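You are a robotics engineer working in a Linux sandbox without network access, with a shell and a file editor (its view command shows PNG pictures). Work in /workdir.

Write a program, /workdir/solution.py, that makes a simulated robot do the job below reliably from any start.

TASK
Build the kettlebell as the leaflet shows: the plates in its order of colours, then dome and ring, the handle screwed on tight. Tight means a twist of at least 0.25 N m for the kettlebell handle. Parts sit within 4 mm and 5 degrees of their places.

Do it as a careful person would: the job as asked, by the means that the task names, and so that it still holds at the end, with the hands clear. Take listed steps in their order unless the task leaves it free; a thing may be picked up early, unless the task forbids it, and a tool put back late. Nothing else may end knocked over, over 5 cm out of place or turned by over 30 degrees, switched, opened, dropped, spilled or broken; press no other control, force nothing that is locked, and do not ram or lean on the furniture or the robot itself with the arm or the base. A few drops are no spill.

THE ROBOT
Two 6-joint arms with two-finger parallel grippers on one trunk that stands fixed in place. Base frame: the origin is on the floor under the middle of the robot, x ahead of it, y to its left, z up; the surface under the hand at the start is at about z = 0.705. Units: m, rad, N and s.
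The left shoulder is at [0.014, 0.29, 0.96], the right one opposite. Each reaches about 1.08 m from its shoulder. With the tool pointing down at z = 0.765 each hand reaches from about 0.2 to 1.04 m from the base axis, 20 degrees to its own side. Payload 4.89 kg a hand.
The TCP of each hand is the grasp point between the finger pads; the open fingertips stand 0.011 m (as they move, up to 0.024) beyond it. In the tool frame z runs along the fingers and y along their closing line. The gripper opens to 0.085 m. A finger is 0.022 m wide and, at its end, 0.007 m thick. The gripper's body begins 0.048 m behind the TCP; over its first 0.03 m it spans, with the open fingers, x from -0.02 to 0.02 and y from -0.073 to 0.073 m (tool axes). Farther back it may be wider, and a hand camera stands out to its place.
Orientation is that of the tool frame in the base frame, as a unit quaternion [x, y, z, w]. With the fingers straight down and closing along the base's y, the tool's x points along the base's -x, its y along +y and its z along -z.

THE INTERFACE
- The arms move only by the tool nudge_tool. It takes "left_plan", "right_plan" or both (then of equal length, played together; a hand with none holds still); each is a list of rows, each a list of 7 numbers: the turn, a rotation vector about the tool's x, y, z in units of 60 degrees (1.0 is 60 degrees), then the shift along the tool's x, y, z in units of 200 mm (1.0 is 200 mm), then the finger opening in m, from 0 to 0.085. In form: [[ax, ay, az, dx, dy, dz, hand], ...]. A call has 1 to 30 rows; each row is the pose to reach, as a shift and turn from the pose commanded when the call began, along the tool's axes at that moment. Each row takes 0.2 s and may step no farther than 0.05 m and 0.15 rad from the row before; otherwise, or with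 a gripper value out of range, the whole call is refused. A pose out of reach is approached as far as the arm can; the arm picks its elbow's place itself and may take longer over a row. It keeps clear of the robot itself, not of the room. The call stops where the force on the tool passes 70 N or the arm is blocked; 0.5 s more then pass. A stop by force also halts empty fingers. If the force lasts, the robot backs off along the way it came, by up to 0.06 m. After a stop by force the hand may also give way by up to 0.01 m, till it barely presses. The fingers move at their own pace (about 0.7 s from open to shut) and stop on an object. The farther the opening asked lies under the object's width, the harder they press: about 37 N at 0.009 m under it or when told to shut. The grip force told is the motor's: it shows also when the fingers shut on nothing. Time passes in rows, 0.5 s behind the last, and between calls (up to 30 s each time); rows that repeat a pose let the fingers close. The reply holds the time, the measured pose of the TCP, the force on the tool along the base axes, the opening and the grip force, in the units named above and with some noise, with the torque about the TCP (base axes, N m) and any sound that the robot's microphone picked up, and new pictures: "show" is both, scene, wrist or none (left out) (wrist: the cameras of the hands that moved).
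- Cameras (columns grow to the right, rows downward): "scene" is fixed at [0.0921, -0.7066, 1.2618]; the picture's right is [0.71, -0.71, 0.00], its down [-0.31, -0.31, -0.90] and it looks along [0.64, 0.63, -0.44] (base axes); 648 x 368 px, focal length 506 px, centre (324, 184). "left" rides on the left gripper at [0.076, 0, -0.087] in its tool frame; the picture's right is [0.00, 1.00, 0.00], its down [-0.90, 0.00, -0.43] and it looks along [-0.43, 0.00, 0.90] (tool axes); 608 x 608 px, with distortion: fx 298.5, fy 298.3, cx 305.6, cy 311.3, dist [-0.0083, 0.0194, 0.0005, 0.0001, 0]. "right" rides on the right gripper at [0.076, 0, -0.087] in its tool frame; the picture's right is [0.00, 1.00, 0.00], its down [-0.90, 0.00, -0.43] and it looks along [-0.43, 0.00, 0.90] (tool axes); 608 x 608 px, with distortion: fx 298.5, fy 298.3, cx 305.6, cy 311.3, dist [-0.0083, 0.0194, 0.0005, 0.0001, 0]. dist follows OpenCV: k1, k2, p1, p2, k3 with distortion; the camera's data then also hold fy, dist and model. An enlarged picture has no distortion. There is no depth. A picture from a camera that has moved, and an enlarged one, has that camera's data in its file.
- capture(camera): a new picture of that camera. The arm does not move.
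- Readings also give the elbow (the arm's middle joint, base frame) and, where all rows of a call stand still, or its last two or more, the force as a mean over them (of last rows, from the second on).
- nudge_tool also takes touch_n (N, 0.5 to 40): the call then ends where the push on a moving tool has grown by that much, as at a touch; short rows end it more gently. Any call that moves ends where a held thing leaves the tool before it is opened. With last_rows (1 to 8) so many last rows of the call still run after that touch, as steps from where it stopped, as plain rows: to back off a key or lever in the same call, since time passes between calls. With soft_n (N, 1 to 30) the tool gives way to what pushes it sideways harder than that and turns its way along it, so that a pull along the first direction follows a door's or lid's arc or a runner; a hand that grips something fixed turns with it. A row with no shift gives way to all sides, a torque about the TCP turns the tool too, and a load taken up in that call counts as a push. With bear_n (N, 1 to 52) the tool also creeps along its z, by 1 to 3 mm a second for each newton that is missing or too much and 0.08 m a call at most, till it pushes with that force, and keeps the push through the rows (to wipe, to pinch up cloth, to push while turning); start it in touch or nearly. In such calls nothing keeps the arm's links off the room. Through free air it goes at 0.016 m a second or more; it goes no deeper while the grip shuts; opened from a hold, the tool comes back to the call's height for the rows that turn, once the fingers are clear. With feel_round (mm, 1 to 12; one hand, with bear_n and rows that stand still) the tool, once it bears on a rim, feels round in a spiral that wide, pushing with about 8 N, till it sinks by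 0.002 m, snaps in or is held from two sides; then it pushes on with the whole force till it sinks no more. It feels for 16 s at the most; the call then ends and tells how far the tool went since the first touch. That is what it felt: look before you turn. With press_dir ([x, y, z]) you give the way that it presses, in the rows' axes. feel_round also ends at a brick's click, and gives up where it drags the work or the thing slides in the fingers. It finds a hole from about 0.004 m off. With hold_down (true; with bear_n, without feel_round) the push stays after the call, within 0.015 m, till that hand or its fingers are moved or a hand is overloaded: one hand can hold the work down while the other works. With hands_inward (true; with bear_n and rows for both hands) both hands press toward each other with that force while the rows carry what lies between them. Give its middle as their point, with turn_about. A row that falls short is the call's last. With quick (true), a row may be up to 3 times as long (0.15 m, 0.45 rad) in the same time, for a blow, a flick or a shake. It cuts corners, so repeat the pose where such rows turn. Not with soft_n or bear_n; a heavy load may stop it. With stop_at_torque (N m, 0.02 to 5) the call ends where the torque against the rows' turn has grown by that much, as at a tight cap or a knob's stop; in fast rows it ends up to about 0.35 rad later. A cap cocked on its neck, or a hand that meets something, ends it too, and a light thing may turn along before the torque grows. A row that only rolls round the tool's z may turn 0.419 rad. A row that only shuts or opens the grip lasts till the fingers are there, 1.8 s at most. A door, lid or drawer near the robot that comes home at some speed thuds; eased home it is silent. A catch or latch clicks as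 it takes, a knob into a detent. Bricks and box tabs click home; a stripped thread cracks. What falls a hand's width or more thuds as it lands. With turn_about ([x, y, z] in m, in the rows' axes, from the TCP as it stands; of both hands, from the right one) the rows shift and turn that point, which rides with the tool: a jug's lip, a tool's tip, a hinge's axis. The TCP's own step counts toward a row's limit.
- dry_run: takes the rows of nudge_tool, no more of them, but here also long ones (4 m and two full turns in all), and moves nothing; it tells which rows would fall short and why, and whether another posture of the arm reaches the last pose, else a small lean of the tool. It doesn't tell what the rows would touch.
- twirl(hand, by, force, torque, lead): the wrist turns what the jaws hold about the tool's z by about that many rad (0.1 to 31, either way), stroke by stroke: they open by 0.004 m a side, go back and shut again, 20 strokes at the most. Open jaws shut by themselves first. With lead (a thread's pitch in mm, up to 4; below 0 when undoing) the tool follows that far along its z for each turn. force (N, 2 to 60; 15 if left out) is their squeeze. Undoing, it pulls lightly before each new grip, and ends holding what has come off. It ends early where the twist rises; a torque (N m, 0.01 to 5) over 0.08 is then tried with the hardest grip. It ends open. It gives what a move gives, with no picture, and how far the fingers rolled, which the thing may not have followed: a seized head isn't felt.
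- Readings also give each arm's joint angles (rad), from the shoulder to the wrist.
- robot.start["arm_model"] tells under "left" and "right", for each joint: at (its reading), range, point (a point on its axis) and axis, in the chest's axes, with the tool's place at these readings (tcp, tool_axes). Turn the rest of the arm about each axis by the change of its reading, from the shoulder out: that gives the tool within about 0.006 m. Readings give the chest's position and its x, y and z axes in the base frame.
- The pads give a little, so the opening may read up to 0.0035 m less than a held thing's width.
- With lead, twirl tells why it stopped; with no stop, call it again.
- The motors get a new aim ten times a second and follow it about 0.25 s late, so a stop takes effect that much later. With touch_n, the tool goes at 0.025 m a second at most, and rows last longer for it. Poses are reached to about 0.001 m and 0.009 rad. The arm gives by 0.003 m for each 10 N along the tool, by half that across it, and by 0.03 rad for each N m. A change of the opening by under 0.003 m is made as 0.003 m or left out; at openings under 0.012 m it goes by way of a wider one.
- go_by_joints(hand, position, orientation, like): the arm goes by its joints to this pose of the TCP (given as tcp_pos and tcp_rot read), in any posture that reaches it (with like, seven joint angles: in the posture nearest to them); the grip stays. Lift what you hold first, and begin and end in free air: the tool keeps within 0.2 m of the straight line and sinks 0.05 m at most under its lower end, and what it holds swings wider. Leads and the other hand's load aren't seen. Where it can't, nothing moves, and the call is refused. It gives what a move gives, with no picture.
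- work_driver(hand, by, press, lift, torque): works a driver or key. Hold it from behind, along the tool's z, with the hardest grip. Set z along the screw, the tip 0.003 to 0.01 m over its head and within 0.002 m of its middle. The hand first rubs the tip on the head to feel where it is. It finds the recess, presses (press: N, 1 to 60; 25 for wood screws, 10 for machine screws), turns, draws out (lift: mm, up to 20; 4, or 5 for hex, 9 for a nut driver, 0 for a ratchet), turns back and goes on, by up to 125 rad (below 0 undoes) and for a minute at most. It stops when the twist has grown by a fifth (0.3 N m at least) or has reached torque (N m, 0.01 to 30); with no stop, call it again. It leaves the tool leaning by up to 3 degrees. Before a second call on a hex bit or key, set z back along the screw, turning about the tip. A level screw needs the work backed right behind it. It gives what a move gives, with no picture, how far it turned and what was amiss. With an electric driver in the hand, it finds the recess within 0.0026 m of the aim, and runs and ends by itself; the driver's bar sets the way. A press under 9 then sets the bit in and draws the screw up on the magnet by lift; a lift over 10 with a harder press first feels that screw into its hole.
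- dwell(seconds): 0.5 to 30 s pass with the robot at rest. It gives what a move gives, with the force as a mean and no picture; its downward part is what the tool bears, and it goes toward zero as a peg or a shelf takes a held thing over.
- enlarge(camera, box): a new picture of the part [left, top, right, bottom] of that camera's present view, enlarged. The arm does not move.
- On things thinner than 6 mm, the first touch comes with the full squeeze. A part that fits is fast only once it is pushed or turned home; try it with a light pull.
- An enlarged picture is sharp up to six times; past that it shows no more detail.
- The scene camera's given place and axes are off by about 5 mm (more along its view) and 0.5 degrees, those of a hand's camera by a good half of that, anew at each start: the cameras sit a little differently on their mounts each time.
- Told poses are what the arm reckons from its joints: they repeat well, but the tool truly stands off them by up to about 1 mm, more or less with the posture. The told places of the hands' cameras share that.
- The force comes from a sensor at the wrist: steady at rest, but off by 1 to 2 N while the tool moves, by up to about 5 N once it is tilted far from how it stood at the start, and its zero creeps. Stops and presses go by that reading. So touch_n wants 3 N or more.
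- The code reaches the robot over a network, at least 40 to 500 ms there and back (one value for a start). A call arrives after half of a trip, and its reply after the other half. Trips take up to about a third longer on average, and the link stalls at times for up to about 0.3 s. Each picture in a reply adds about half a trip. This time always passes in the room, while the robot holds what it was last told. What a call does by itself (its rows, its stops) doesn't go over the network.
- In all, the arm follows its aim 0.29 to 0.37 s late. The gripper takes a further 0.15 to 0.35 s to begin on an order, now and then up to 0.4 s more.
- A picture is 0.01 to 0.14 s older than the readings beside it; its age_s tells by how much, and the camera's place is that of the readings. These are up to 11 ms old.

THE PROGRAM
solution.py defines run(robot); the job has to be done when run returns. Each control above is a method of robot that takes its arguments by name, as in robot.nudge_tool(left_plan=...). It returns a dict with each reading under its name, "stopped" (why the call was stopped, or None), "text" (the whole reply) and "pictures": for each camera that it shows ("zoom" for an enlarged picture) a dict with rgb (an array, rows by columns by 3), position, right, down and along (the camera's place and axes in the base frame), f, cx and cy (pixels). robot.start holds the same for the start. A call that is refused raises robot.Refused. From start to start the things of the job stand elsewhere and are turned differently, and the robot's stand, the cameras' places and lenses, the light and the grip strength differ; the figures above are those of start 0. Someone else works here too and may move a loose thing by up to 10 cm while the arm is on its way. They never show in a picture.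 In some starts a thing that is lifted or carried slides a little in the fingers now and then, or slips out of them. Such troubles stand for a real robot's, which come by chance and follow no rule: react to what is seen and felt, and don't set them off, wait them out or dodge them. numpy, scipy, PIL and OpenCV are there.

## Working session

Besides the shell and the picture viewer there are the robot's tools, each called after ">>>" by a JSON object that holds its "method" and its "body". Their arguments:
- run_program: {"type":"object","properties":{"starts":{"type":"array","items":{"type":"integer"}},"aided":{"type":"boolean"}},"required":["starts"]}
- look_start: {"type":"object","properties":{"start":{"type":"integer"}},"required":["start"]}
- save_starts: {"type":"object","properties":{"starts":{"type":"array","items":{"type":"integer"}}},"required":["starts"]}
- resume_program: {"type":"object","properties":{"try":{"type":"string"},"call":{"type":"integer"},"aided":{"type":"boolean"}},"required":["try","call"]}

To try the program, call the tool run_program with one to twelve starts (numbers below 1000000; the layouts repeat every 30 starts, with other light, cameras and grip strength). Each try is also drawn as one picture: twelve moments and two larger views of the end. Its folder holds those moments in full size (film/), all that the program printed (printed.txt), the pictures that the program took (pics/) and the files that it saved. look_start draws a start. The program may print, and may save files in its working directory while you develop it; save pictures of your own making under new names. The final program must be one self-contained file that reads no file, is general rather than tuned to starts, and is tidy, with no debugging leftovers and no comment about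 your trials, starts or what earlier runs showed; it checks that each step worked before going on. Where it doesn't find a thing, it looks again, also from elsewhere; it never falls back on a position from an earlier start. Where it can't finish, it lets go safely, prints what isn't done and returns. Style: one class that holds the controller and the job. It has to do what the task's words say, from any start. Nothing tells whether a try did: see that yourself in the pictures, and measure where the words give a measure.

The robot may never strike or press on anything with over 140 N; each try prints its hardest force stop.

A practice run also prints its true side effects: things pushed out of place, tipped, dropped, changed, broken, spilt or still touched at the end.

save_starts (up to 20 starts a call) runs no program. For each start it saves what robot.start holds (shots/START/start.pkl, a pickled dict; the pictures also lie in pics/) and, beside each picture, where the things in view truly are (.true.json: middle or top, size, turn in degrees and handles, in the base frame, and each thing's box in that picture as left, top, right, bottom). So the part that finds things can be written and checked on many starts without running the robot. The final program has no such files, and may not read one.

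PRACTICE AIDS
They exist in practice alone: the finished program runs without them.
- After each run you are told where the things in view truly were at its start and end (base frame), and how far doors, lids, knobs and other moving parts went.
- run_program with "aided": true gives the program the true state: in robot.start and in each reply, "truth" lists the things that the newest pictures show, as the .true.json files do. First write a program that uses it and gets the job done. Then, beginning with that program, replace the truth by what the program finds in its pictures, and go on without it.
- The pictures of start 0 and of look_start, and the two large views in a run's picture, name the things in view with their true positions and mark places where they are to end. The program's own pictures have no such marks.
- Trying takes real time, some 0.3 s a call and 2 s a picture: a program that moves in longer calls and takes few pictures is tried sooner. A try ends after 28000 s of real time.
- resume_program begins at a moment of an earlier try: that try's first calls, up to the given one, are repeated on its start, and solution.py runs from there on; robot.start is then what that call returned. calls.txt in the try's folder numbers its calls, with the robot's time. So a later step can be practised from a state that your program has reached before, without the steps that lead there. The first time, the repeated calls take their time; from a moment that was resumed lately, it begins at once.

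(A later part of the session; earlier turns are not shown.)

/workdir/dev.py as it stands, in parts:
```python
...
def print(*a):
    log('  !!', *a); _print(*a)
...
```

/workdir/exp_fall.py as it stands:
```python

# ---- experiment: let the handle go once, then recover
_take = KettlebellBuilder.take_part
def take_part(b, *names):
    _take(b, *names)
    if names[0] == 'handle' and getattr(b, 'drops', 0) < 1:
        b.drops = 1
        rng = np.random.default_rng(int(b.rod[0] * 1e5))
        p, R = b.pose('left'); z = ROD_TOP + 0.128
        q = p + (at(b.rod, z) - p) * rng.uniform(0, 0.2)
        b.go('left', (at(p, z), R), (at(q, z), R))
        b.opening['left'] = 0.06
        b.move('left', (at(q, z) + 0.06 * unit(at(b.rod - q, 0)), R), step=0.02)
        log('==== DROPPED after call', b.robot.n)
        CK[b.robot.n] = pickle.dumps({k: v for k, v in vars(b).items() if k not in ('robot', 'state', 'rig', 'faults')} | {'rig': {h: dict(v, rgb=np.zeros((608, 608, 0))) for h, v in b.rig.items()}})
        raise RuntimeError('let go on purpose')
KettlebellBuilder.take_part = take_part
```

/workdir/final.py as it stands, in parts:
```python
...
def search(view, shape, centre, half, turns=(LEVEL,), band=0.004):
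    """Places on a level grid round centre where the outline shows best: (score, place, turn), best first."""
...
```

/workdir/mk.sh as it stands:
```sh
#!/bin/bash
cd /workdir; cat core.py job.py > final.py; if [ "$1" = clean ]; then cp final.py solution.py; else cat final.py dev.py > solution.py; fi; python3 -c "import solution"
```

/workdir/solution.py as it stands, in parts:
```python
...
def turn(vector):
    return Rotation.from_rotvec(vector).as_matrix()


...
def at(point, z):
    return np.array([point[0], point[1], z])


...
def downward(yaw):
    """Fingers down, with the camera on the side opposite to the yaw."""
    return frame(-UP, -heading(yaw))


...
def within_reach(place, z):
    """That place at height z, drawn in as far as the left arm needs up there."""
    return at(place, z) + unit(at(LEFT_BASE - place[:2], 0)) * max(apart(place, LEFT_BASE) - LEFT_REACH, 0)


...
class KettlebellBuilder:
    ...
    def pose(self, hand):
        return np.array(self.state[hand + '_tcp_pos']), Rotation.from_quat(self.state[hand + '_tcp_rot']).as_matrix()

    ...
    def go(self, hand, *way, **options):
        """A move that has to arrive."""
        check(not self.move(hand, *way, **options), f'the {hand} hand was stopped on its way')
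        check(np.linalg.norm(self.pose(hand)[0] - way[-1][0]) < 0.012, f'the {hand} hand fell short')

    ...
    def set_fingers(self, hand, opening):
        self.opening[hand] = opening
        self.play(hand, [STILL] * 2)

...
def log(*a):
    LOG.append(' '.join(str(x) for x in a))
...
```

```bash
cd /workdir && awk "/==== add_cap\('ring/{p=1} /==== add_handle/{p=0} p" runs/026_start14/log.txt | grep -v "fit spot\|search" | cut -c1-230 | head -40; for s in 6 26; do echo == $s;  awk '/DROPPED/{p=1} /==== screw_handle/{p=0} p' runs/026_start$s/log.txt | grep "TRUTH\|fit grip\|fit held\|grasp" | cut -c1-230; done
```

```text
==== add_cap('ring',) after call 185; rod [ 0.7108 -0.0554  0.    ] mounts [-0.6 -0.7  3.5 -3.5 -0.5 -0.9] [ 2.7  0.2  4.   0.2  1.7 -0.3]
#186 [411] r travel<park_right<take_part<add_cap p [ 0.4998 -0.2995  0.9999] F [ 0.   3.1 -2.9] M [-0.14 -0.33 -0.41] op 0.0241 q6 -0.016 
#187 [415] l travel<survey<survey_parts<find_part<take_part<add_cap p [0.6763 0.3009 1.1534] F [ 0.  -0.1  0. ] M [ 0.   -0.01 -0.01] op 0.0703 q6 -0.03 
#188 capture left survey<survey_parts<find_part<take_part<add_cap 
#189 [425] l travel<view_rod<watch_rod<take_part<add_cap p [0.7105 0.006  1.0317] F [0.1 0.6 0.2] M [-0.1   0.03 -0.01] op 0.0703 q6 1.916 
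#190 enlarge left view_rod<watch_rod<take_part<add_cap 
     fit top_seen dark [ 0.7111 -0.0552] q=1.00
     fit tip_seen pale [ 0.711  -0.0552] q=1.00
#191 [429] l travel<grip_part<take_part<add_cap p [0.6557 0.1542 0.9597] F [0.1 0.2 0.1] M [-0.04  0.    0.01] op 0.0624 q6 0.564 
#192 [430] l grip_part<take_part<add_cap p [0.6554 0.1546 0.88  ] F [-0.5  0.9  0.7] M [-0.12 -0.07  0.  ] op 0.0624 q6 0.56 
#193 [434] l ease<grip_part<take_part<add_cap p [0.6559 0.1544 0.8093] F [0.2 0.5 0.4] M [-0.09  0.04  0.01] op 0.0624 q6 0.564 
#194 capture left grip_part<take_part<add_cap 
     fit grip_part orange [0.6566 0.1554 0.0223] q=0.95
#195 [439] l grasp<grip_part<take_part<add_cap p [0.6559 0.1559 0.7327] F [0.  0.2 0.3] M [-0.05  0.01 -0.01] op 0.0624 q6 0.559 
#196 [441] l set_fingers<grasp<grip_part<take_part<add_cap p [0.6561 0.1559 0.7328] F [ 0.   0.4 -0.3] M [-0.06  0.02  0.  ] op 0.0 q6 0.559 
#197 [442] l grasp<grip_part<take_part<add_cap p [0.6561 0.1559 0.7328] F [0.  0.4 0.1] M [-0.05  0.02  0.  ] op 0.0 q6 0.559 
#198 [444] l set_fingers<grasp<grip_part<take_part<add_cap p [0.6561 0.1558 0.733 ] F [-0.4  0.3  0.8] M [-0.11 -0.08  0.  ] op 0.0119 q6 0.559 
  !! Trouble with the ring: the fingers did not get the ring.
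#199 [449] l back_off p [0.6563 0.155  1.0302] F [-0.5  0.7 -0.1] M [-0.1  -0.07 -0.01] op 0.0119 q6 0.56 
#200 [452] l travel<view_rod<seated p [0.7102 0.0057 1.0307] F [ 0.4  0.4 -0.7] M [-0.11  0.06 -0.01] op 0.0119 q6 1.92 
#201 enlarge left view_rod<seated TRUTH ring[0.719, 0.224, 0.715] y-103 t0
     fit seated orange [ 0.7111 -0.0553  0.8691] q=0.01
==== add_cap('ring',) after call 201; rod [ 0.711  -0.0552  0.    ] mounts [-0.6 -0.7  3.5 -3.5 -0.5 -0.9] [ 2.7  0.2  4.   0.2  1.7 -0.3]
#202 [454] r travel<park_right<take_part<add_cap p [ 0.4999 -0.3     0.9999] F [ 0.1  3.3 -3.1] M [-0.15 -0.34 -0.44] op 0.0241 q6 -0.005 
#203 [458] l travel<survey<survey_parts<find_part<take_part<add_cap p [0.6751 0.3006 1.1536] F [0.4 0.2 0.8] M [-0.05  0.08  0.  ] op 0.0119 q6 -0.033 
#204 capture left survey<survey_parts<find_part<take_part<add_cap 
#205 [468] l travel<view_rod<watch_rod<take_part<add_cap p [0.7119 0.0058 1.0323] F [-0.7  1.3  0. ] M [-0.22 -0.1   0.02] op 0.0119 q6 1.923 
#206 enlarge left view_rod<watch_rod<take_part<add_cap 
     fit top_seen dark [ 0.711  -0.0553] q=1.00
     fit tip_seen pale [ 0.7109 -0.0554] q=1.00
#207 [473] l travel<grip_part<take_part<add_cap p [0.719  0.2249 0.96  ] F [-0.2 -0.2  1.1] M [ 0.03 -0.02  0.  ] op 0.0624 q6 -0.082 
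#208 [475] l grip_part<take_part<add_cap p [0.7179 0.2244 0.8799] F [-0.4  0.2  0.4] M [-0.05 -0.05  0.  ] op 0.0624 q6 -0.08 
#209 [479] l ease<grip_part<take_part<add_cap p [0.7173 0.2247 0.8084] F [-0.5  0.1  0.5] M [-0.02 -0.07  0.  ] op 0.0624 q6 -0.082 
#210 capture left grip_part<take_part<add_cap 
     fit grip_part orange [ 0.7179  0.2232 -0.0082] q=0.97
#211 [483] l grasp<grip_part<take_part<add_cap p [0.7189 0.2232 0.7367] F [-0.9  0.2  1.6] M [-0.05 -0.13 -0.01] op 0.0624 q6 -0.08 >> stopped in row 6 (left hand): the force on the tool changed by as much as was asked; the comman
#212 [485] l grasp<grip_part<take_part<add_cap p [0.7189 0.2232 0.7382] F [-0.8  0.5  0.8] M [-0.08 -0.11  0.  ] op 0.0624 q6 -0.079 
#213 [486] l set_fingers<grasp<grip_part<take_part<add_cap p [0.7189 0.2232 0.7383] F [-0.7  0.5  1. ] M [-0.1  -0.08 -0.01] op 0.0419 q6 -0.079 
#214 [488] l take_part<add_cap p [0.7185 0.2233 0.7782] F [-0.2 -0.2 -0.2] M [ 0.02  0.   -0.03] op 0.0419 q6 -0.079 
#215 [490] l take_part<add_cap p [0.7186 0.2233 0.9504] F [ 0.   0.2 -0.8] M [-0.04  0.   -0.03] op 0.0419 q6 -0.079 
== 6
#231 capture left survey<survey_parts<find_part<take_part<add_handle TRUTH handle[0.831, 0.3, 0.727] y-136 t98
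     fit grip_part dark [ 0.8602  0.2673  0.7603  0.0035 -0.088   0.0864] q=0.75
#246 [551] l grasp<grip_part<take_part<add_handle p [0.861  0.2678 0.7377] F [ 0.  -0.4  0.3] M [0.04 0.02 0.01] op 0.0499 q6 -2.358 
#247 [553] l set_fingers<grasp<grip_part<take_part<add_handle p [0.8608 0.2662 0.7379] F [-1.1 -4.2  0.7] M [0.13 0.1  0.13] op 0.0239 q6 -2.353 
#252 [569] r grasp<set_handle_upright<add_handle p [0.6096 0.1111 1.0297] F [-1.8  4.8 -2.4] M [ 0.   -0.22 -0.6 ] op 0.0757 q6 1.573 
#253 [571] r set_fingers<grasp<set_handle_upright<add_handle p [0.609  0.1113 1.0287] F [-3.9  5.2 -3.2] M [ 0.06 -0.03 -0.59] op 0.0239 q6 1.587 
#257 [582] l grasp<set_handle_upright<add_handle p [0.6596 0.1118 1.0436] F [ 0.6 -0.3  0.3] M [0.04 0.09 0.01] op 0.06 q6 -2.862 
#258 [584] l set_fingers<grasp<set_handle_upright<add_handle p [0.6601 0.1111 1.0437] F [ 2.  -1.   0.1] M [-0.04 -0.13 -0.02] op 0.0232 q6 -2.862 
#265 enlarge right view_rod<watch_rod<add_handle TRUTH handle[0.719, 0.09, 0.987] y101 t2
#267 enlarge right view_rod<set_on_rod<add_handle TRUTH handle[0.719, 0.088, 0.986] y101 t1
     fit held_place dark [0.0017 0.0001 0.0057 0.0048] q=0.54
== 26
#224 capture left survey<survey_parts<find_part<take_part<add_handle TRUTH handle[0.768, 0.229, 0.767] y-68 t0
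     fit grip_part dark [0.7671 0.2289 1.9578] q=0.84
#230 [530] l grasp<grip_part<take_part<add_handle p [0.7671 0.2285 0.8128] F [ 0.   0.7 -0.1] M [-0.1  -0.01  0.02] op 0.0595 q6 -1.108 
#231 [532] l set_fingers<grasp<grip_part<take_part<add_handle p [0.7673 0.2285 0.813 ] F [1.  0.9 0.4] M [-0.14 -0.02  0.01] op 0.0235 q6 -1.108 
#236 enlarge right view_rod<watch_rod<add_handle TRUTH handle[0.71, -0.035, 0.978] y101 t1
#238 enlarge right view_rod<set_on_rod<add_handle TRUTH handle[0.711, -0.035, 0.977] y102 t1
     fit held_place dark [ 0.0008  0.0001 -0.0067  0.0004] q=0.67
```

```bash
cd /workdir && sed -n '/^#24[4-9] /p;/^#25[0-9] /p;/^#26[0-9] /p' runs/026_start6/log.txt | cut -c1-200; grep -c . runs/026_start14/printed.txt; for s in 14 6; do grep -h "held_place\|centre_plate" runs/026_start$s/log.txt | grep fit | cut -c1-100 | head -20; done; grep -h "held thing left" runs/01[6-9]*/log.txt runs/02[5-6]*/log.txt | cut -c1-160; ls runs/026_start14/film
```

```text
#244 [544] l grip_part<take_part<add_handle p [0.8631 0.267  0.8796] F [-0.1  0.   0.3] M [-0.02  0.    0.01] op 0.0499 q6 -2.33 
#245 capture left grip_part<take_part<add_handle 
#246 [551] l grasp<grip_part<take_part<add_handle p [0.861  0.2678 0.7377] F [ 0.  -0.4  0.3] M [0.04 0.02 0.01] op 0.0499 q6 -2.358 
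#247 [553] l set_fingers<grasp<grip_part<take_part<add_handle p [0.8608 0.2662 0.7379] F [-1.1 -4.2  0.7] M [0.13 0.1  0.13] op 0.0239 q6 -2.353 
#248 [554] l take_part<add_handle p [0.8614 0.2675 0.7775] F [ 0.2  0.1 -5.4] M [-0.16 -0.1  -0.01] op 0.0239 q6 -2.356 
#249 [556] l take_part<add_handle p [0.8615 0.2674 0.9506] F [ 0.2 -0.1 -4.9] M [-0.12 -0.1   0.  ] op 0.0239 q6 -2.356 
#250 [559] l travel<set_handle_upright<add_handle p [0.6604 0.099  1.0426] F [ 0.6  0.  -5.2] M [-0.19  0.1   0.  ] op 0.0239 q6 -2.85 
#251 [564] r travel<set_handle_upright<add_handle p [0.5089 0.1108 1.0314] F [-0.9  4.4 -2. ] M [ 0.   -0.16 -0.55] op 0.0757 q6 1.574 
#252 [569] r grasp<set_handle_upright<add_handle p [0.6096 0.1111 1.0297] F [-1.8  4.8 -2.4] M [ 0.   -0.22 -0.6 ] op 0.0757 q6 1.573 
#253 [571] r set_fingers<grasp<set_handle_upright<add_handle p [0.609  0.1113 1.0287] F [-3.9  5.2 -3.2] M [ 0.06 -0.03 -0.59] op 0.0239 q6 1.587 
#254 [573] l set_fingers<set_handle_upright<add_handle p [0.6612 0.0992 1.0457] F [ 0.1 -0.2  0. ] M [0.01 0.02 0.  ] op 0.06 q6 -2.85 
#255 [575] l set_handle_upright<add_handle p [0.6593 0.0999 1.0923] F [ 0.1 -0.1 -0.3] M [0.   0.01 0.  ] op 0.06 q6 -2.854 
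#256 [579] r set_handle_upright<add_handle p [0.6093 0.1107 1.0314] F [-1.5  3.7 -3.1] M [-0.01 -0.06 -0.46] op 0.0239 q6 0.007 
#257 [582] l grasp<set_handle_upright<add_handle p [0.6596 0.1118 1.0436] F [ 0.6 -0.3  0.3] M [0.04 0.09 0.01] op 0.06 q6 -2.862 
#258 [584] l set_fingers<grasp<set_handle_upright<add_handle p [0.6601 0.1111 1.0437] F [ 2.  -1.   0.1] M [-0.04 -0.13 -0.02] op 0.0232 q6 -2.862 
#259 [586] r set_fingers<set_handle_upright<add_handle p [0.61   0.1111 1.0307] F [-1.1  3.4 -1.9] M [ 0.   -0.14 -0.39] op 0.0504 q6 -0.005 
#260 [588] r set_handle_upright<add_handle p [0.5098 0.1105 1.031 ] F [-1.2  4.3 -2.6] M [ 0.01 -0.23 -0.55] op 0.0504 q6 -0.009 
#261 [592] r travel<park_right<set_handle_upright<add_handle p [ 0.4997 -0.2997  0.9996] F [-1.3  4.5 -1.8] M [-0.1  -0.15 -0.56] op 0.0504 q6 -0.01 
#262 [599] l travel<add_handle p [0.7047 0.0945 1.0322] F [-0.2 -0.2  0. ] M [ 0.   -0.03  0.  ] op 0.0237 q6 0.888 
#263 [602] l travel<add_handle p [0.7184 0.0892 1.0286] F [-0.2 -0.3  0.6] M [ 0.03 -0.02  0.  ] op 0.0232 q6 2.054 
#264 [605] r travel<view_rod<watch_rod<add_handle p [0.5329 0.0507 0.9874] F [ 0.   3.6 -1.5] M [-0.1  -0.07 -0.42] op 0.0504 q6 0.133 
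#265 enlarge right view_rod<watch_rod<add_handle TRUTH handle[0.719, 0.09, 0.987] y101 t2
#266 [607] l add_handle p [0.718  0.0885 1.0279] F [ 0.1 -0.2  0.5] M [0.01 0.02 0.  ] op 0.0232 q6 2.051 
#267 enlarge right view_rod<set_on_rod<add_handle TRUTH handle[0.719, 0.088, 0.986] y101 t1
#268 [608] l set_on_rod<add_handle p [0.7172 0.0901 1.0066] F [ 0.4 -0.6  0.1] M [0.07 0.05 0.  ] op 0.0232 q6 2.049 
#269 [610] l lower_on_rod<set_on_rod<add_handle p [0.7173 0.0892 0.9883] F [-4.   0.3  0. ] M [0.29 0.03 0.  ] op 0.0237 q6 2.051 >> stopped in row 3 (left hand): the force on the tool changed by as m
5
     fit centre_plate yellow [ 0.7113 -0.0567  0.9228] q=0.88
     fit centre_plate yellow [ 0.7117 -0.0559  0.9221] q=0.93
     fit centre_plate green [ 0.7098 -0.0579  0.9216] q=0.64
     fit centre_plate green [ 0.711  -0.0557  0.9214] q=0.68
     fit centre_plate blue [ 0.7109 -0.0621  0.921 ] q=0.66
     fit centre_plate blue [ 0.7113 -0.0561  0.9212] q=0.77
     fit centre_plate red [ 0.7135 -0.0738  0.9219] q=0.73
     fit centre_plate red [ 0.711  -0.0554  0.922 ] q=0.81
     fit centre_plate blue [ 0.7136 -0.0625  0.9217] q=0.66
     fit centre_plate blue [ 0.7106 -0.0555  0.9212] q=0.76
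     fit centre_plate green [ 0.7105 -0.0554  0.9232] q=0.68
     fit centre_plate yellow [ 0.7113 -0.056   0.9238] q=0.91
     fit held_place dark [-0.0002 -0.0007 -0.0002 -0.0228] q=0.86
     fit held_place orange [ 0.0017 -0.0007 -0.0042 -0.0041] q=0.90
     fit held_place dark [-0.0001  0.0001 -0.0048  0.0134] q=0.74
     fit centre_plate yellow [0.7193 0.0887 0.923 ] q=0.86
     fit centre_plate green [0.7164 0.0877 0.9222] q=0.81
     fit centre_plate green [0.7189 0.0872 0.9223] q=0.81
     fit centre_plate green [0.7186 0.0896 0.9224] q=0.81
     fit centre_plate blue [0.7154 0.0866 0.9216] q=0.83
     fit centre_plate blue [0.7187 0.088  0.9217] q=0.85
     fit centre_plate blue [0.718  0.0893 0.9213] q=0.83
     fit centre_plate red [0.7167 0.0873 0.9218] q=0.91
     fit centre_plate red [0.7184 0.0887 0.9219] q=0.89
     fit centre_plate blue [0.7155 0.088  0.9229] q=0.87
     fit centre_plate blue [0.7182 0.0889 0.9228] q=0.84
     fit centre_plate green [0.7158 0.0885 0.9208] q=0.82
     fit centre_plate green [0.7181 0.0886 0.9211] q=0.84
     fit centre_plate yellow [0.7157 0.0879 0.9229] q=0.92
     fit centre_plate yellow [0.7179 0.0876 0.9232] q=0.92
     fit centre_plate yellow [0.7183 0.0888 0.9226] q=0.92
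     fit held_place dark [ 0.0013  0.0005  0.0006 -0.0041] q=0.86
     fit held_place orange [ 0.0009  0.0009  0.0011 -0.0037] q=0.82
     fit held_place dark [0.0017 0.0001 0.0057 0.0048] q=0.54
#228 [532] l take_part<add_handle p [0.8551 0.2442 0.9444] F [0.3 1.4 0.5] M [-0.2   0.   -0.01] op 0.0 q6 -1.286 >> stopped in row 4 (left hand): the held thin
#212 [498] l travel<view_rod<watch_rod<add_cap p [0.8067 0.1511 1.0004] F [ 0.4 -0.5 -0.5] M [0.07 0.05 0.  ] op 0.0043 q6 0.648 >> heard: thud | stopped in row
#257 [615] l take_part<add_handle p [0.6274 0.0289 0.9481] F [-0.4  0.5  0.1] M [-0.09 -0.06 -0.01] op 0.0 q6 0.354 >> stopped in row 6 (left hand): the held th
00_0s.png
01_28s.png
02_76s.png
03_102s.png
04_134s.png
05_197s.png
06_251s.png
07_351s.png
08_449s.png
09_562s.png
10_797s.png
11_842s.png
```

View /workdir/runs/026_start6/film.png

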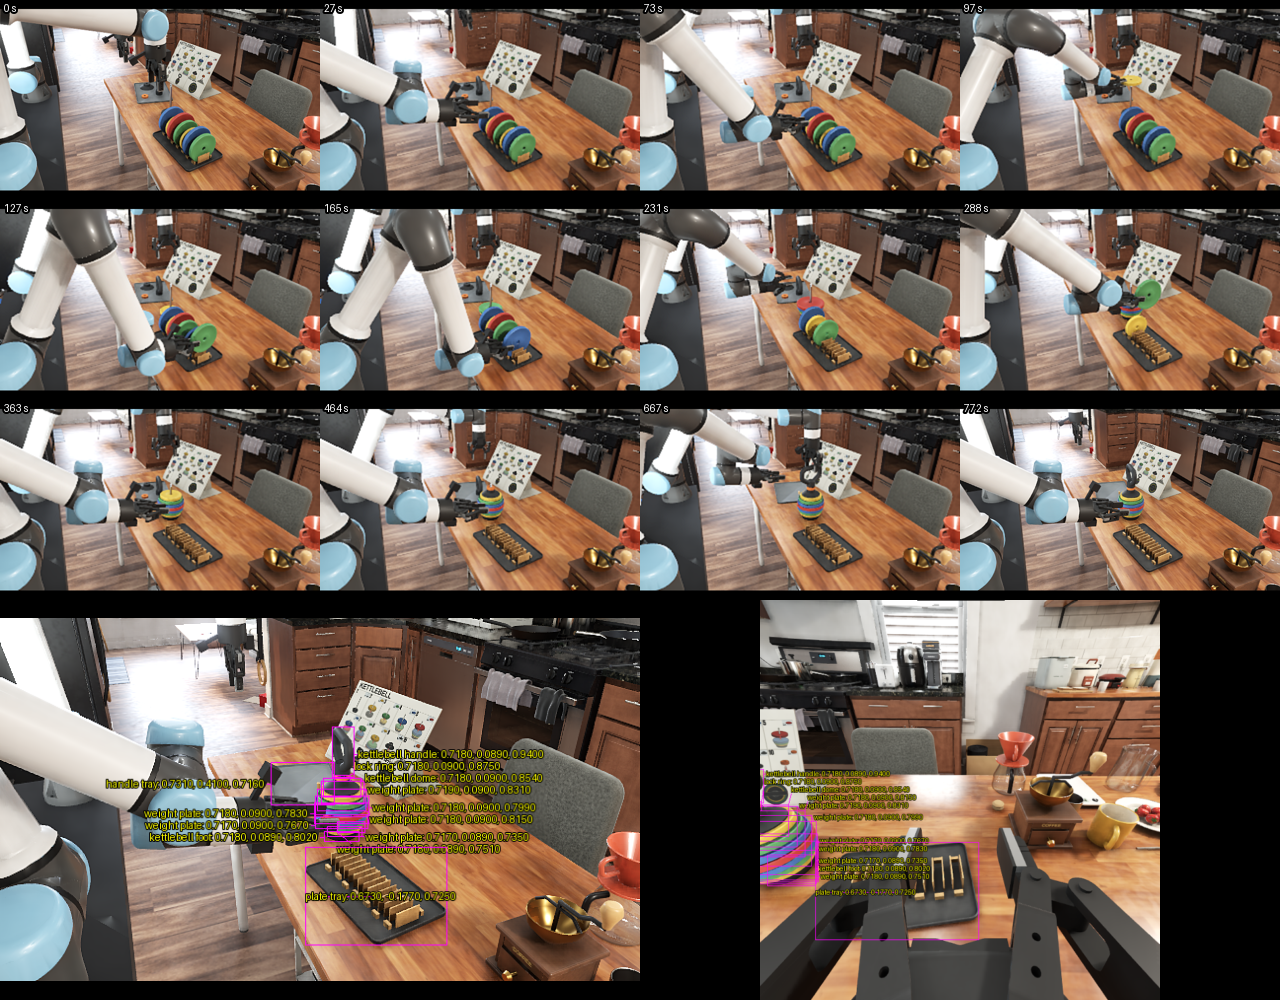

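```bash
cd /workdir && for r in runs/025_* runs/026_*; do echo == $r; grep "take_plate" $r/log.txt | grep " F " | python3 -c "
import sys,re,numpy as np
L=list(sys.stdin); F=[np.array(re.search(r' F \[(.*?)\]',l).group(1).split(),float) for l in L]
base=None
for l,f in zip(L,F):
    if ' ease<take_plate' in l: base=f; continue
    if base is not None and ('grasp' in l) and (np.linalg.norm(f-base)>3.5 or 'stopped' in l): print('  ',l[:150].strip(),(f-base).round(1),'STOP' if 'stopped' in l else '')
"; grep -o "^#[0-9]* .*TRUTH.*tray[^;]*" $r/log.txt | sed 's/TRUTH.*tray/tray/' | cut -c1-140; done
```

```text
== runs/025_start1047
== runs/025_start512
== runs/026_start13
#4 capture left read_leaflet tray[0.694, -0.276, 0.725] y-84 t0
#12 capture left survey<survey_parts<set_up tray[0.668, 0.282, 0.716] y-83 t0
== runs/026_start14
#4 capture left read_leaflet tray[0.702, -0.325, 0.725] y-90 t0
#14 enlarge left set_up tray[0.723, 0.217, 0.716] y-99 t0
#242 capture left survey<survey_parts<find_part<take_part<add_handle tray[0.721, 0.22, 0.716] y-99 t0
== runs/026_start26
#4 capture left read_leaflet tray[0.702, -0.325, 0.725] y-90 t0
#12 capture left survey<survey_parts<set_up tray[0.721, 0.279, 0.716] y-68 t0
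#135 enlarge left view_rod<watch_rod<add_plate tray[0.702, -0.326, 0.725] y-90 t0
== runs/026_start6
#4 capture left read_leaflet tray[0.673, -0.175, 0.725] y-82 t0
#16 enlarge left set_up tray[0.731, 0.41, 0.716] y-103 t0
#160 enlarge left view_rod<watch_rod<add_plate tray[0.673, -0.177, 0.725] y-82 t0
```

```bash
cd /workdir && sed -n '/^#15[0-9] /p;/^#160 /p' runs/026_start6/log.txt | cut -c1-170; grep -B1 -A3 "^#15[0-9] enlarge right" runs/026_start6/log.txt | grep fit;  sed -n '/^#12[5-9] /p;/^#13[0-5] /p' runs/026_start26/log.txt | cut -c1-170; grep -c "tray" runs/017_*/log.txt runs/018_*/log.txt
```

```text
#150 [306] r add_plate p [0.6    0.0772 0.9404] F [-1.   4.2 -2.5] M [ 0.01 -0.21 -0.52] op 0.0237 q6 -1.571 
#151 enlarge left view_rod<seated TRUTH plate0.139[0.718, 0.09, 0.799] y-83 t0; plate0.127[0.718, 0.09, 0.815] y-85 t0
#152 [310] r travel<take_plate<add_plate p [ 0.5167 -0.1161  0.8991] F [-1.5  4.3 -1.5] M [-0.08 -0.1  -0.54] op 0.0237 q6 0.066 
#153 [316] r ease<take_plate<add_plate p [ 0.5412 -0.1122  0.7855] F [-1.4  4.1 -0.9] M [-0.08 -0.03 -0.49] op 0.0237 q6 0.061 
#154 enlarge right take_plate<add_plate 
#155 [320] r grasp<take_plate<add_plate p [ 0.6146 -0.1059  0.7614] F [-1.7  4.1 -1.2] M [-0.09 -0.1  -0.53] op 0.0237 q6 0.045 
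#156 [322] r set_fingers<grasp<take_plate<add_plate p [ 0.6145 -0.1055  0.7614] F [-1.8  6.3 -0.9] M [-0.03 -0.02 -0.57] op 0.0161 q6 0.047 
#157 [324] r take_plate<add_plate p [ 0.6138 -0.1058  0.8107] F [-1.   3.9 -5.4] M [-0.11  0.   -0.51] op 0.0161 q6 0.047 
#158 [326] r take_plate<add_plate p [ 0.6136 -0.1062  0.9605] F [-0.7  3.5 -4.5] M [-0.1   0.11 -0.45] op 0.0161 q6 0.047 
#159 [329] r add_plate p [ 0.6694 -0.1058  0.9497] F [-2.   4.4 -5.3] M [-0.05  0.01 -0.55] op 0.0161 q6 -1.567 
#160 enlarge left view_rod<watch_rod<add_plate TRUTH plate0.111[0.717, -0.095, 0.95] y-80 t1; tray[0.673, -0.177, 0.725] y-82 t0
     fit take_plate yellow [0.0009 0.0031] q=0.99
#125 [281] r add_plate p [ 0.5871 -0.0472  0.9401] F [ 2.2  2.5 -1.2] M [-0.1  -0.22 -0.45] op 0.0235 q6 -1.571 
#126 enlarge left view_rod<seated TRUTH plate0.139[0.711, -0.034, 0.799] y-80 t0; plate0.145[0.712, -0.034, 0.783] y-81 t0
#127 [286] r travel<take_plate<add_plate p [ 0.5525 -0.3233  0.9011] F [ 1.6  2.3 -0.7] M [-0.13 -0.1  -0.39] op 0.0235 q6 -0.021 
#128 [291] r ease<take_plate<add_plate p [ 0.5775 -0.3241  0.7929] F [ 1.5  2.6 -0.3] M [-0.14 -0.05 -0.42] op 0.0235 q6 -0.019 
#129 enlarge right take_plate<add_plate 
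#130 [296] r grasp<take_plate<add_plate p [ 0.6511 -0.3275  0.7696] F [ 1.2  2.1 -0.9] M [-0.16 -0.13 -0.37] op 0.0235 q6 -0.017 
#131 [298] r set_fingers<grasp<take_plate<add_plate p [ 0.6509 -0.3263  0.7694] F [ 1.5  5.6 -0.6] M [-0.08 -0.1  -0.31] op 0.016 q6 -0.016 
#132 [300] r take_plate<add_plate p [ 0.651  -0.3273  0.8192] F [ 1.8  2.  -5.6] M [-0.13  0.07 -0.35] op 0.016 q6 -0.017 
#133 [301] r take_plate<add_plate p [ 0.6507 -0.3268  0.9601] F [ 1.5  2.5 -5.4] M [-0.16  0.07 -0.43] op 0.016 q6 -0.012 
#134 [305] r add_plate p [ 0.6613 -0.3268  0.9496] F [ 1.8  2.  -5.1] M [-0.16  0.08 -0.36] op 0.016 q6 -1.569 
#135 enlarge left view_rod<watch_rod<add_plate TRUTH plate0.111[0.702, -0.248, 0.765] y-2 t90; plate0.127[0.711, -0.315, 0.949] y-80 t1; tray[0.702, -0.326, 0.725] y-90 t
runs/017_start0/log.txt:2
runs/017_start1/log.txt:2
runs/017_start10/log.txt:4
runs/017_start12/log.txt:2
runs/017_start14/log.txt:3
runs/017_start16/log.txt:2
runs/017_start22/log.txt:2
runs/017_start4/log.txt:2
runs/017_start6/log.txt:3
runs/017_start7/log.txt:2
runs/017_start8/log.txt:3
runs/017_start9/log.txt:2
runs/018_start15/log.txt:3
runs/018_start17/log.txt:2
```

```bash
cd /workdir && python3 - <<'E'
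s=open('exp_fall.py').read()
a=s.index("        p, R = b.pose('left'); z"); e=s.index("        log('==== DROPPED")
s=s[:a]+"""        p, R = b.pose('left')
        q = within_reach(p + [rng.uniform(-0.08, 0), rng.uniform(0, 0.05), 0], 0.9)
        Q = downward(rng.uniform(-2.4, 0.6)) @ turn([rng.choice([-0.5, 0.5]), 0, 0])
        b.go('left', (at(q, 0.95), Q), (at(q, 0.86), Q))
        b.set_fingers('left', 0.07)
"""+s[e:]
open('exp_fall.py','w').write(s)
E
./mk.sh && cat exp_fall.py >> solution.py && python3 -c "import solution"
```

```text
(no output)
```

>>> {"method": "run_program", "body": {"starts": [3,5,9,10,18,23], "aided": true}}

```text
start 3: the program ran to its end; ended at 802 s after 332 calls; force stops 0; side effects: none; picture: runs/027_start3/film.png
truly, at the start (base frame, m): kettlebell foot middle [0.758, 0.094, 0.802], turned -94.0 degrees; weight plate middle [0.752, -0.058, 0.778], turned -90.0 degrees; weight plate middle [0.752, -0.097, 0.764], turned -90.0 degrees; weight plate middle [0.752, -0.136, 0.781], turned -90.0 degrees; weight plate middle [0.752, -0.175, 0.772], turned -90.0 degrees; weight plate middle [0.752, -0.214, 0.764], turned -90.0 degrees; weight plate middle [0.752, -0.253, 0.778], turned -90.0 degrees; weight plate middle [0.752, -0.292, 0.772], turned -90.0 degrees; kettlebell dome middle [0.711, 0.497, 0.724], turned -72.0 degrees; lock ring middle [0.727, 0.35, 0.715], turned -72.0 degrees; kettlebell handle middle [0.808, 0.407, 0.767], turned -72.0 degrees; plate tray middle [0.752, -0.175, 0.725], turned -90.0 degrees; handle tray middle [0.758, 0.433, 0.716], turned -72.0 degrees; coffee mill drawer middle [0.868, -0.52, 0.737], slid to 0.0 (shut 0.0, open 0.075); coffee mill middle [0.89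, -0.52, 0.788], turned -90.0 degrees
truly, at the end (base frame, m): kettlebell foot middle [0.758, 0.094, 0.802], turned -95.0 degrees; weight plate middle [0.759, 0.094, 0.799], turned -83.0 degrees; weight plate middle [0.758, 0.094, 0.831], turned -84.0 degrees; weight plate middle [0.758, 0.093, 0.783], turned -80.0 degrees; weight plate middle [0.757, 0.094, 0.751], turned -84.0 degrees; weight plate middle [0.758, 0.094, 0.735], turned -83.0 degrees; weight plate middle [0.757, 0.094, 0.767], turned -82.0 degrees; weight plate middle [0.758, 0.094, 0.815], turned -84.0 degrees; kettlebell dome middle [0.759, 0.094, 0.854], turned 17.0 degrees; lock ring middle [0.758, 0.094, 0.875], turned 16.0 degrees; kettlebell handle middle [0.758, 0.094, 0.94], turned 76.0 degrees; plate tray middle [0.752, -0.176, 0.725], turned -90.0 degrees; handle tray middle [0.758, 0.432, 0.716], turned -72.0 degrees
truly, parts that move: coffee mill drawer slides from 0 (shut) to 75 (open) mm: 0 at the start, 0 to 0 on the way, 0 at the end; coffee mill crank turns from 0 (shut) to 360 (open) degrees: 0 at the start, 0 to 0 on the way, 0 at the end
The leaflet shows: yellow, green, blue, red, blue, green, yellow
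Trouble with setting on the handle: let go on purpose.
The kettlebell is built; its handle took a twist of 0.56 N m.

start 5: the program ran to its end; ended at 714 s after 302 calls; force stops 0; side effects: none; picture: runs/027_start5/film.png
truly, at the start (base frame, m): kettlebell foot middle [0.854, -0.032, 0.802], turned -70.0 degrees; weight plate middle [0.806, -0.207, 0.778], turned -86.0 degrees; weight plate middle [0.809, -0.246, 0.764], turned -86.0 degrees; weight plate middle [0.812, -0.285, 0.781], turned -86.0 degrees; weight plate middle [0.815, -0.324, 0.772], turned -86.0 degrees; weight plate middle [0.818, -0.363, 0.764], turned -86.0 degrees; weight plate middle [0.821, -0.402, 0.778], turned -86.0 degrees; weight plate middle [0.824, -0.441, 0.772], turned -86.0 degrees; kettlebell dome middle [0.804, 0.287, 0.724], turned -83.0 degrees; lock ring middle [0.791, 0.139, 0.715], turned -83.0 degrees; kettlebell handle middle [0.882, 0.18, 0.767], turned -83.0 degrees; plate tray middle [0.815, -0.324, 0.725], turned -86.0 degrees
truly, at the end (base frame, m): kettlebell foot middle [0.77, -0.008, 0.802], turned -70.0 degrees; weight plate middle [0.771, -0.008, 0.799], turned -82.0 degrees; weight plate middle [0.769, -0.007, 0.831], turned -82.0 degrees; weight plate middle [0.77, -0.007, 0.783], turned -93.0 degrees; weight plate middle [0.769, -0.008, 0.815], turned -81.0 degrees; weight plate middle [0.77, -0.007, 0.735], turned -82.0 degrees; weight plate middle [0.769, -0.008, 0.767], turned -83.0 degrees; weight plate middle [0.77, -0.008, 0.751], turned -82.0 degrees; kettlebell dome middle [0.771, -0.007, 0.854], turned 3.0 degrees; lock ring middle [0.77, -0.007, 0.875], turned -33.0 degrees; kettlebell handle middle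 [0.78, -0.248, 0.791], turned -176.0 degrees; plate tray middle [0.815, -0.324, 0.725], turned -86.0 degrees
truly, parts that move: coffee mill drawer slides from 0 (shut) to 75 (open) mm: 0 at the start, 0 to 0 on the way, 0 at the end; coffee mill crank turns from 0 (shut) to 360 (open) degrees: 0 at the start, 0 to 0 on the way, 0 at the end
The leaflet shows: yellow, green, blue, red, blue, green, yellow
Trouble with setting on the handle: let go on purpose.
Trouble with setting on the handle: the fingers did not get the handle.
Trouble with setting on the handle: the fingers did not get the handle.
Trouble with setting on the handle: the fingers did not get the handle.
Trouble with setting on the handle: the fingers did not get the handle.
Trouble with setting on the handle: the fingers did not get the handle.
Not done: setting on the handle and all the steps after it.

start 9: the program ran to its end; ended at 1187 s after 323 calls; force stops 0; side effects: none; picture: runs/027_start9/film.png
truly, at the start (base frame, m): kettlebell foot middle [0.794, 0.017, 0.802], turned -97.0 degrees; weight plate middle [0.802, -0.158, 0.778], turned -90.0 degrees; weight plate middle [0.802, -0.197, 0.764], turned -90.0 degrees; weight plate middle [0.802, -0.236, 0.781], turned -90.0 degrees; weight plate middle [0.802, -0.275, 0.772], turned -90.0 degrees; weight plate middle [0.802, -0.314, 0.764], turned -90.0 degrees; weight plate middle [0.802, -0.353, 0.778], turned -90.0 degrees; weight plate middle [0.802, -0.392, 0.772], turned -90.0 degrees; kettlebell dome middle [0.8, 0.405, 0.724], turned -100.0 degrees; lock ring middle [0.746, 0.267, 0.715], turned -100.0 degrees; kettlebell handle middle [0.845, 0.28, 0.767], turned -100.0 degrees; plate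 tray middle [0.802, -0.275, 0.725], turned -90.0 degrees; handle tray middle [0.812, 0.326, 0.716], turned -100.0 degrees
truly, at the end (base frame, m): kettlebell foot middle [0.794, 0.017, 0.802], turned -97.0 degrees; weight plate middle [0.795, 0.017, 0.799], turned -87.0 degrees; weight plate middle [0.793, 0.018, 0.831], turned -85.0 degrees; weight plate middle [0.794, 0.017, 0.783], turned -83.0 degrees; weight plate middle [0.793, 0.017, 0.815], turned -82.0 degrees; weight plate middle [0.794, 0.017, 0.735], turned -86.0 degrees; weight plate middle [0.794, 0.017, 0.767], turned -90.0 degrees; weight plate middle [0.794, 0.018, 0.751], turned -84.0 degrees; kettlebell dome middle [0.794, 0.017, 0.854], turned 10.0 degrees; lock ring middle [0.794, 0.018, 0.875], turned -30.0 degrees; kettlebell handle middle [0.675, 0.324, 0.725], turned -99.0 degrees; plate tray middle [0.802, -0.275, 0.725], turned -90.0 degrees
truly, parts that move: coffee mill drawer slides from 0 (shut) to 75 (open) mm: 0 at the start, 0 to 0 on the way, 0 at the end; coffee mill crank turns from 0 (shut) to 360 (open) degrees: 0 at the start, 0 to 0 on the way, 0 at the end
The leaflet shows: yellow, green, blue, red, blue, green, yellow
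Trouble with setting on the handle: let go on purpose.
Trouble with setting on the handle: the fallen handle is not where it was seen.
Trouble with setting on the handle: the fallen handle is not where it was seen.
Trouble with setting on the handle: the handle was not found.
Trouble with setting on the handle: the handle was not found.
Trouble with setting on the handle: the handle was not found.
Not done: setting on the handle and all the steps after it.

start 10: the program ran to its end; ended at 1148 s after 313 calls; force stops 0; side effects: none; picture: runs/027_start10/film.png
truly, at the start (base frame, m): kettlebell foot middle [0.701, -0.098, 0.802], turned -109.0 degrees; weight plate middle [0.67, -0.259, 0.778], turned -86.0 degrees; weight plate middle [0.673, -0.297, 0.764], turned -86.0 degrees; weight plate middle [0.676, -0.336, 0.781], turned -86.0 degrees; weight plate middle [0.679, -0.375, 0.772], turned -86.0 degrees; weight plate middle [0.682, -0.414, 0.764], turned -86.0 degrees; weight plate middle [0.685, -0.453, 0.778], turned -86.0 degrees; weight plate middle [0.688, -0.492, 0.772], turned -86.0 degrees; kettlebell dome middle [0.705, 0.255, 0.724], turned -96.0 degrees; lock ring middle [0.659, 0.114, 0.715], turned -96.0 degrees; kettlebell handle middle [0.756, 0.133, 0.767], turned -96.0 degrees; handle tray middle [0.721, 0.177, 0.716], turned -96.0 degrees; plate tray middle [0.679, -0.375, 0.725], turned -86.0 degrees
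truly, at the end (base frame, m): kettlebell foot middle [0.7, -0.098, 0.802], turned -109.0 degrees; weight plate middle [0.702, -0.098, 0.799], turned -79.0 degrees; weight plate middle [0.7, -0.099, 0.831], turned -80.0 degrees; weight plate middle [0.701, -0.099, 0.783], turned -81.0 degrees; weight plate middle [0.701, -0.097, 0.751], turned -82.0 degrees; weight plate middle [0.7, -0.098, 0.735], turned -78.0 degrees; weight plate middle [0.699, -0.099, 0.767], turned -80.0 degrees; weight plate middle [0.7, -0.098, 0.815], turned -80.0 degrees; kettlebell dome middle [0.701, -0.098, 0.854], turned 14.0 degrees; lock ring middle [0.7, -0.098, 0.875], turned -27.0 degrees; kettlebell handle middle [0.571, 0.204, 0.728], turned -123.0 degrees; plate tray middle [0.679, -0.376, 0.725], turned -86.0 degrees
truly, parts that move: coffee mill drawer slides from 0 (shut) to 75 (open) mm: 0 at the start, 0 to 0 on the way, 0 at the end
The leaflet shows: yellow, green, blue, red, blue, green, yellow
Trouble with setting on the handle: let go on purpose.
Trouble with setting on the handle: the handle was not found.
Trouble with setting on the handle: the handle was not found.
Trouble with setting on the handle: the handle was not found.
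Trouble with setting on the handle: the handle was not found.
Trouble with setting on the handle: the handle was not found.
Not done: setting on the handle and all the steps after it.

start 18: the program ran to its end; ended at 795 s after 327 calls; force stops 0; side effects: none; picture: runs/027_start18/film.png
truly, at the start (base frame, m): kettlebell foot middle [0.628, 0.068, 0.802], turned -102.0 degrees; weight plate middle [0.652, -0.108, 0.778], turned -90.0 degrees; weight plate middle [0.652, -0.147, 0.764], turned -90.0 degrees; weight plate middle [0.652, -0.186, 0.781], turned -90.0 degrees; weight plate middle [0.652, -0.225, 0.772], turned -90.0 degrees; weight plate middle [0.652, -0.264, 0.764], turned -90.0 degrees; weight plate middle [0.652, -0.303, 0.778], turned -90.0 degrees; weight plate middle [0.652, -0.342, 0.772], turned -90.0 degrees; kettlebell dome middle [0.691, 0.414, 0.724], turned -109.0 degrees; lock ring middle [0.615, 0.286, 0.715], turned -109.0 degrees; kettlebell handle middle [0.715, 0.284, 0.767], turned -109.0 degrees; plate tray middle [0.652, -0.225, 0.725], turned -90.0 degrees; handle tray middle [0.69, 0.335, 0.716], turned -109.0 degrees; coffee mill middle [0.79, -0.57, 0.788], turned -90.0 degrees; coffee mill drawer middle [0.768, -0.57, 0.737], slid to 0.0 (shut 0.0, open 0.075)
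truly, at the end (base frame, m): kettlebell foot middle [0.627, 0.068, 0.802], turned -103.0 degrees; weight plate middle [0.628, 0.069, 0.799], turned -84.0 degrees; weight plate middle [0.628, 0.069, 0.831], turned -85.0 degrees; weight plate middle [0.628, 0.068, 0.783], turned -80.0 degrees; weight plate middle [0.628, 0.069, 0.815], turned -85.0 degrees; weight plate middle [0.627, 0.068, 0.735], turned -84.0 degrees; weight plate middle [0.627, 0.067, 0.767], turned -82.0 degrees; weight plate middle [0.627, 0.068, 0.751], turned -82.0 degrees; kettlebell dome middle [0.628, 0.068, 0.854], turned 10.0 degrees; lock ring middle [0.627, 0.069, 0.875], turned -30.0 degrees; kettlebell handle middle [0.627, 0.068, 0.94], turned 76.0 degrees; plate tray middle [0.652, -0.225, 0.725], turned -90.0 degrees; handle tray middle [0.69, 0.335, 0.716], turned -109.0 degrees
truly, parts that move: coffee mill drawer slides from 0 (shut) to 75 (open) mm: 0 at the start, 0 to 0 on the way, 0 at the end; coffee mill crank turns from 0 (shut) to 360 (open) degrees: 0 at the start, 0 to 0 on the way, 0 at the end
The leaflet shows: yellow, green, blue, red, blue, green, yellow
Trouble with setting on the handle: let go on purpose.
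The kettlebell is built; its handle took a twist of 0.55 N m.

start 23: the program ran to its end; ended at 848 s after 331 calls; force stops 0; side effects: none; picture: runs/027_start23/film.png
truly, at the start (base frame, m): kettlebell foot middle [0.83, -0.062, 0.802], turned -66.0 degrees; weight plate middle [0.802, -0.208, 0.778], turned -90.0 degrees; weight plate middle [0.802, -0.247, 0.764], turned -90.0 degrees; weight plate middle [0.802, -0.286, 0.781], turned -90.0 degrees; weight plate middle [0.802, -0.325, 0.772], turned -90.0 degrees; weight plate middle [0.802, -0.364, 0.764], turned -90.0 degrees; weight plate middle [0.802, -0.403, 0.778], turned -90.0 degrees; weight plate middle [0.802, -0.442, 0.772], turned -90.0 degrees; kettlebell dome middle [0.811, 0.325, 0.724], turned -113.0 degrees; lock ring middle [0.727, 0.203, 0.715], turned -113.0 degrees; kettlebell handle middle [0.826, 0.193, 0.767], turned -113.0 degrees; handle tray middle [0.805, 0.246, 0.716], turned -113.0 degrees
truly, at the end (base frame, m): kettlebell foot middle [0.758, -0.029, 0.802], turned -67.0 degrees; weight plate middle [0.759, -0.029, 0.799], turned -81.0 degrees; weight plate middle [0.757, -0.03, 0.831], turned -81.0 degrees; weight plate middle [0.759, -0.029, 0.783], turned -80.0 degrees; weight plate middle [0.758, -0.029, 0.815], turned -80.0 degrees; weight plate middle [0.758, -0.029, 0.735], turned -78.0 degrees; weight plate middle [0.758, -0.029, 0.767], turned -86.0 degrees; weight plate middle [0.758, -0.029, 0.751], turned -79.0 degrees; kettlebell dome middle [0.759, -0.028, 0.854], turned 2.0 degrees; lock ring middle [0.758, -0.029, 0.875], turned -24.0 degrees; kettlebell handle middle [0.758, -0.029, 0.94], turned 26.0 degrees;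 plate tray middle [0.802, -0.325, 0.725], turned -90.0 degrees
truly, parts that move: coffee mill drawer slides from 0 (shut) to 75 (open) mm: 0 at the start, 0 to 0 on the way, 0 at the end; coffee mill crank turns from 0 (shut) to 360 (open) degrees: 0 at the start, 0 to 0 on the way, 0 at the end
The leaflet shows: yellow, green, blue, red, blue, green, yellow
Trouble with setting on the handle: let go on purpose.
The kettlebell is built; its handle took a twist of 0.53 N m.
```

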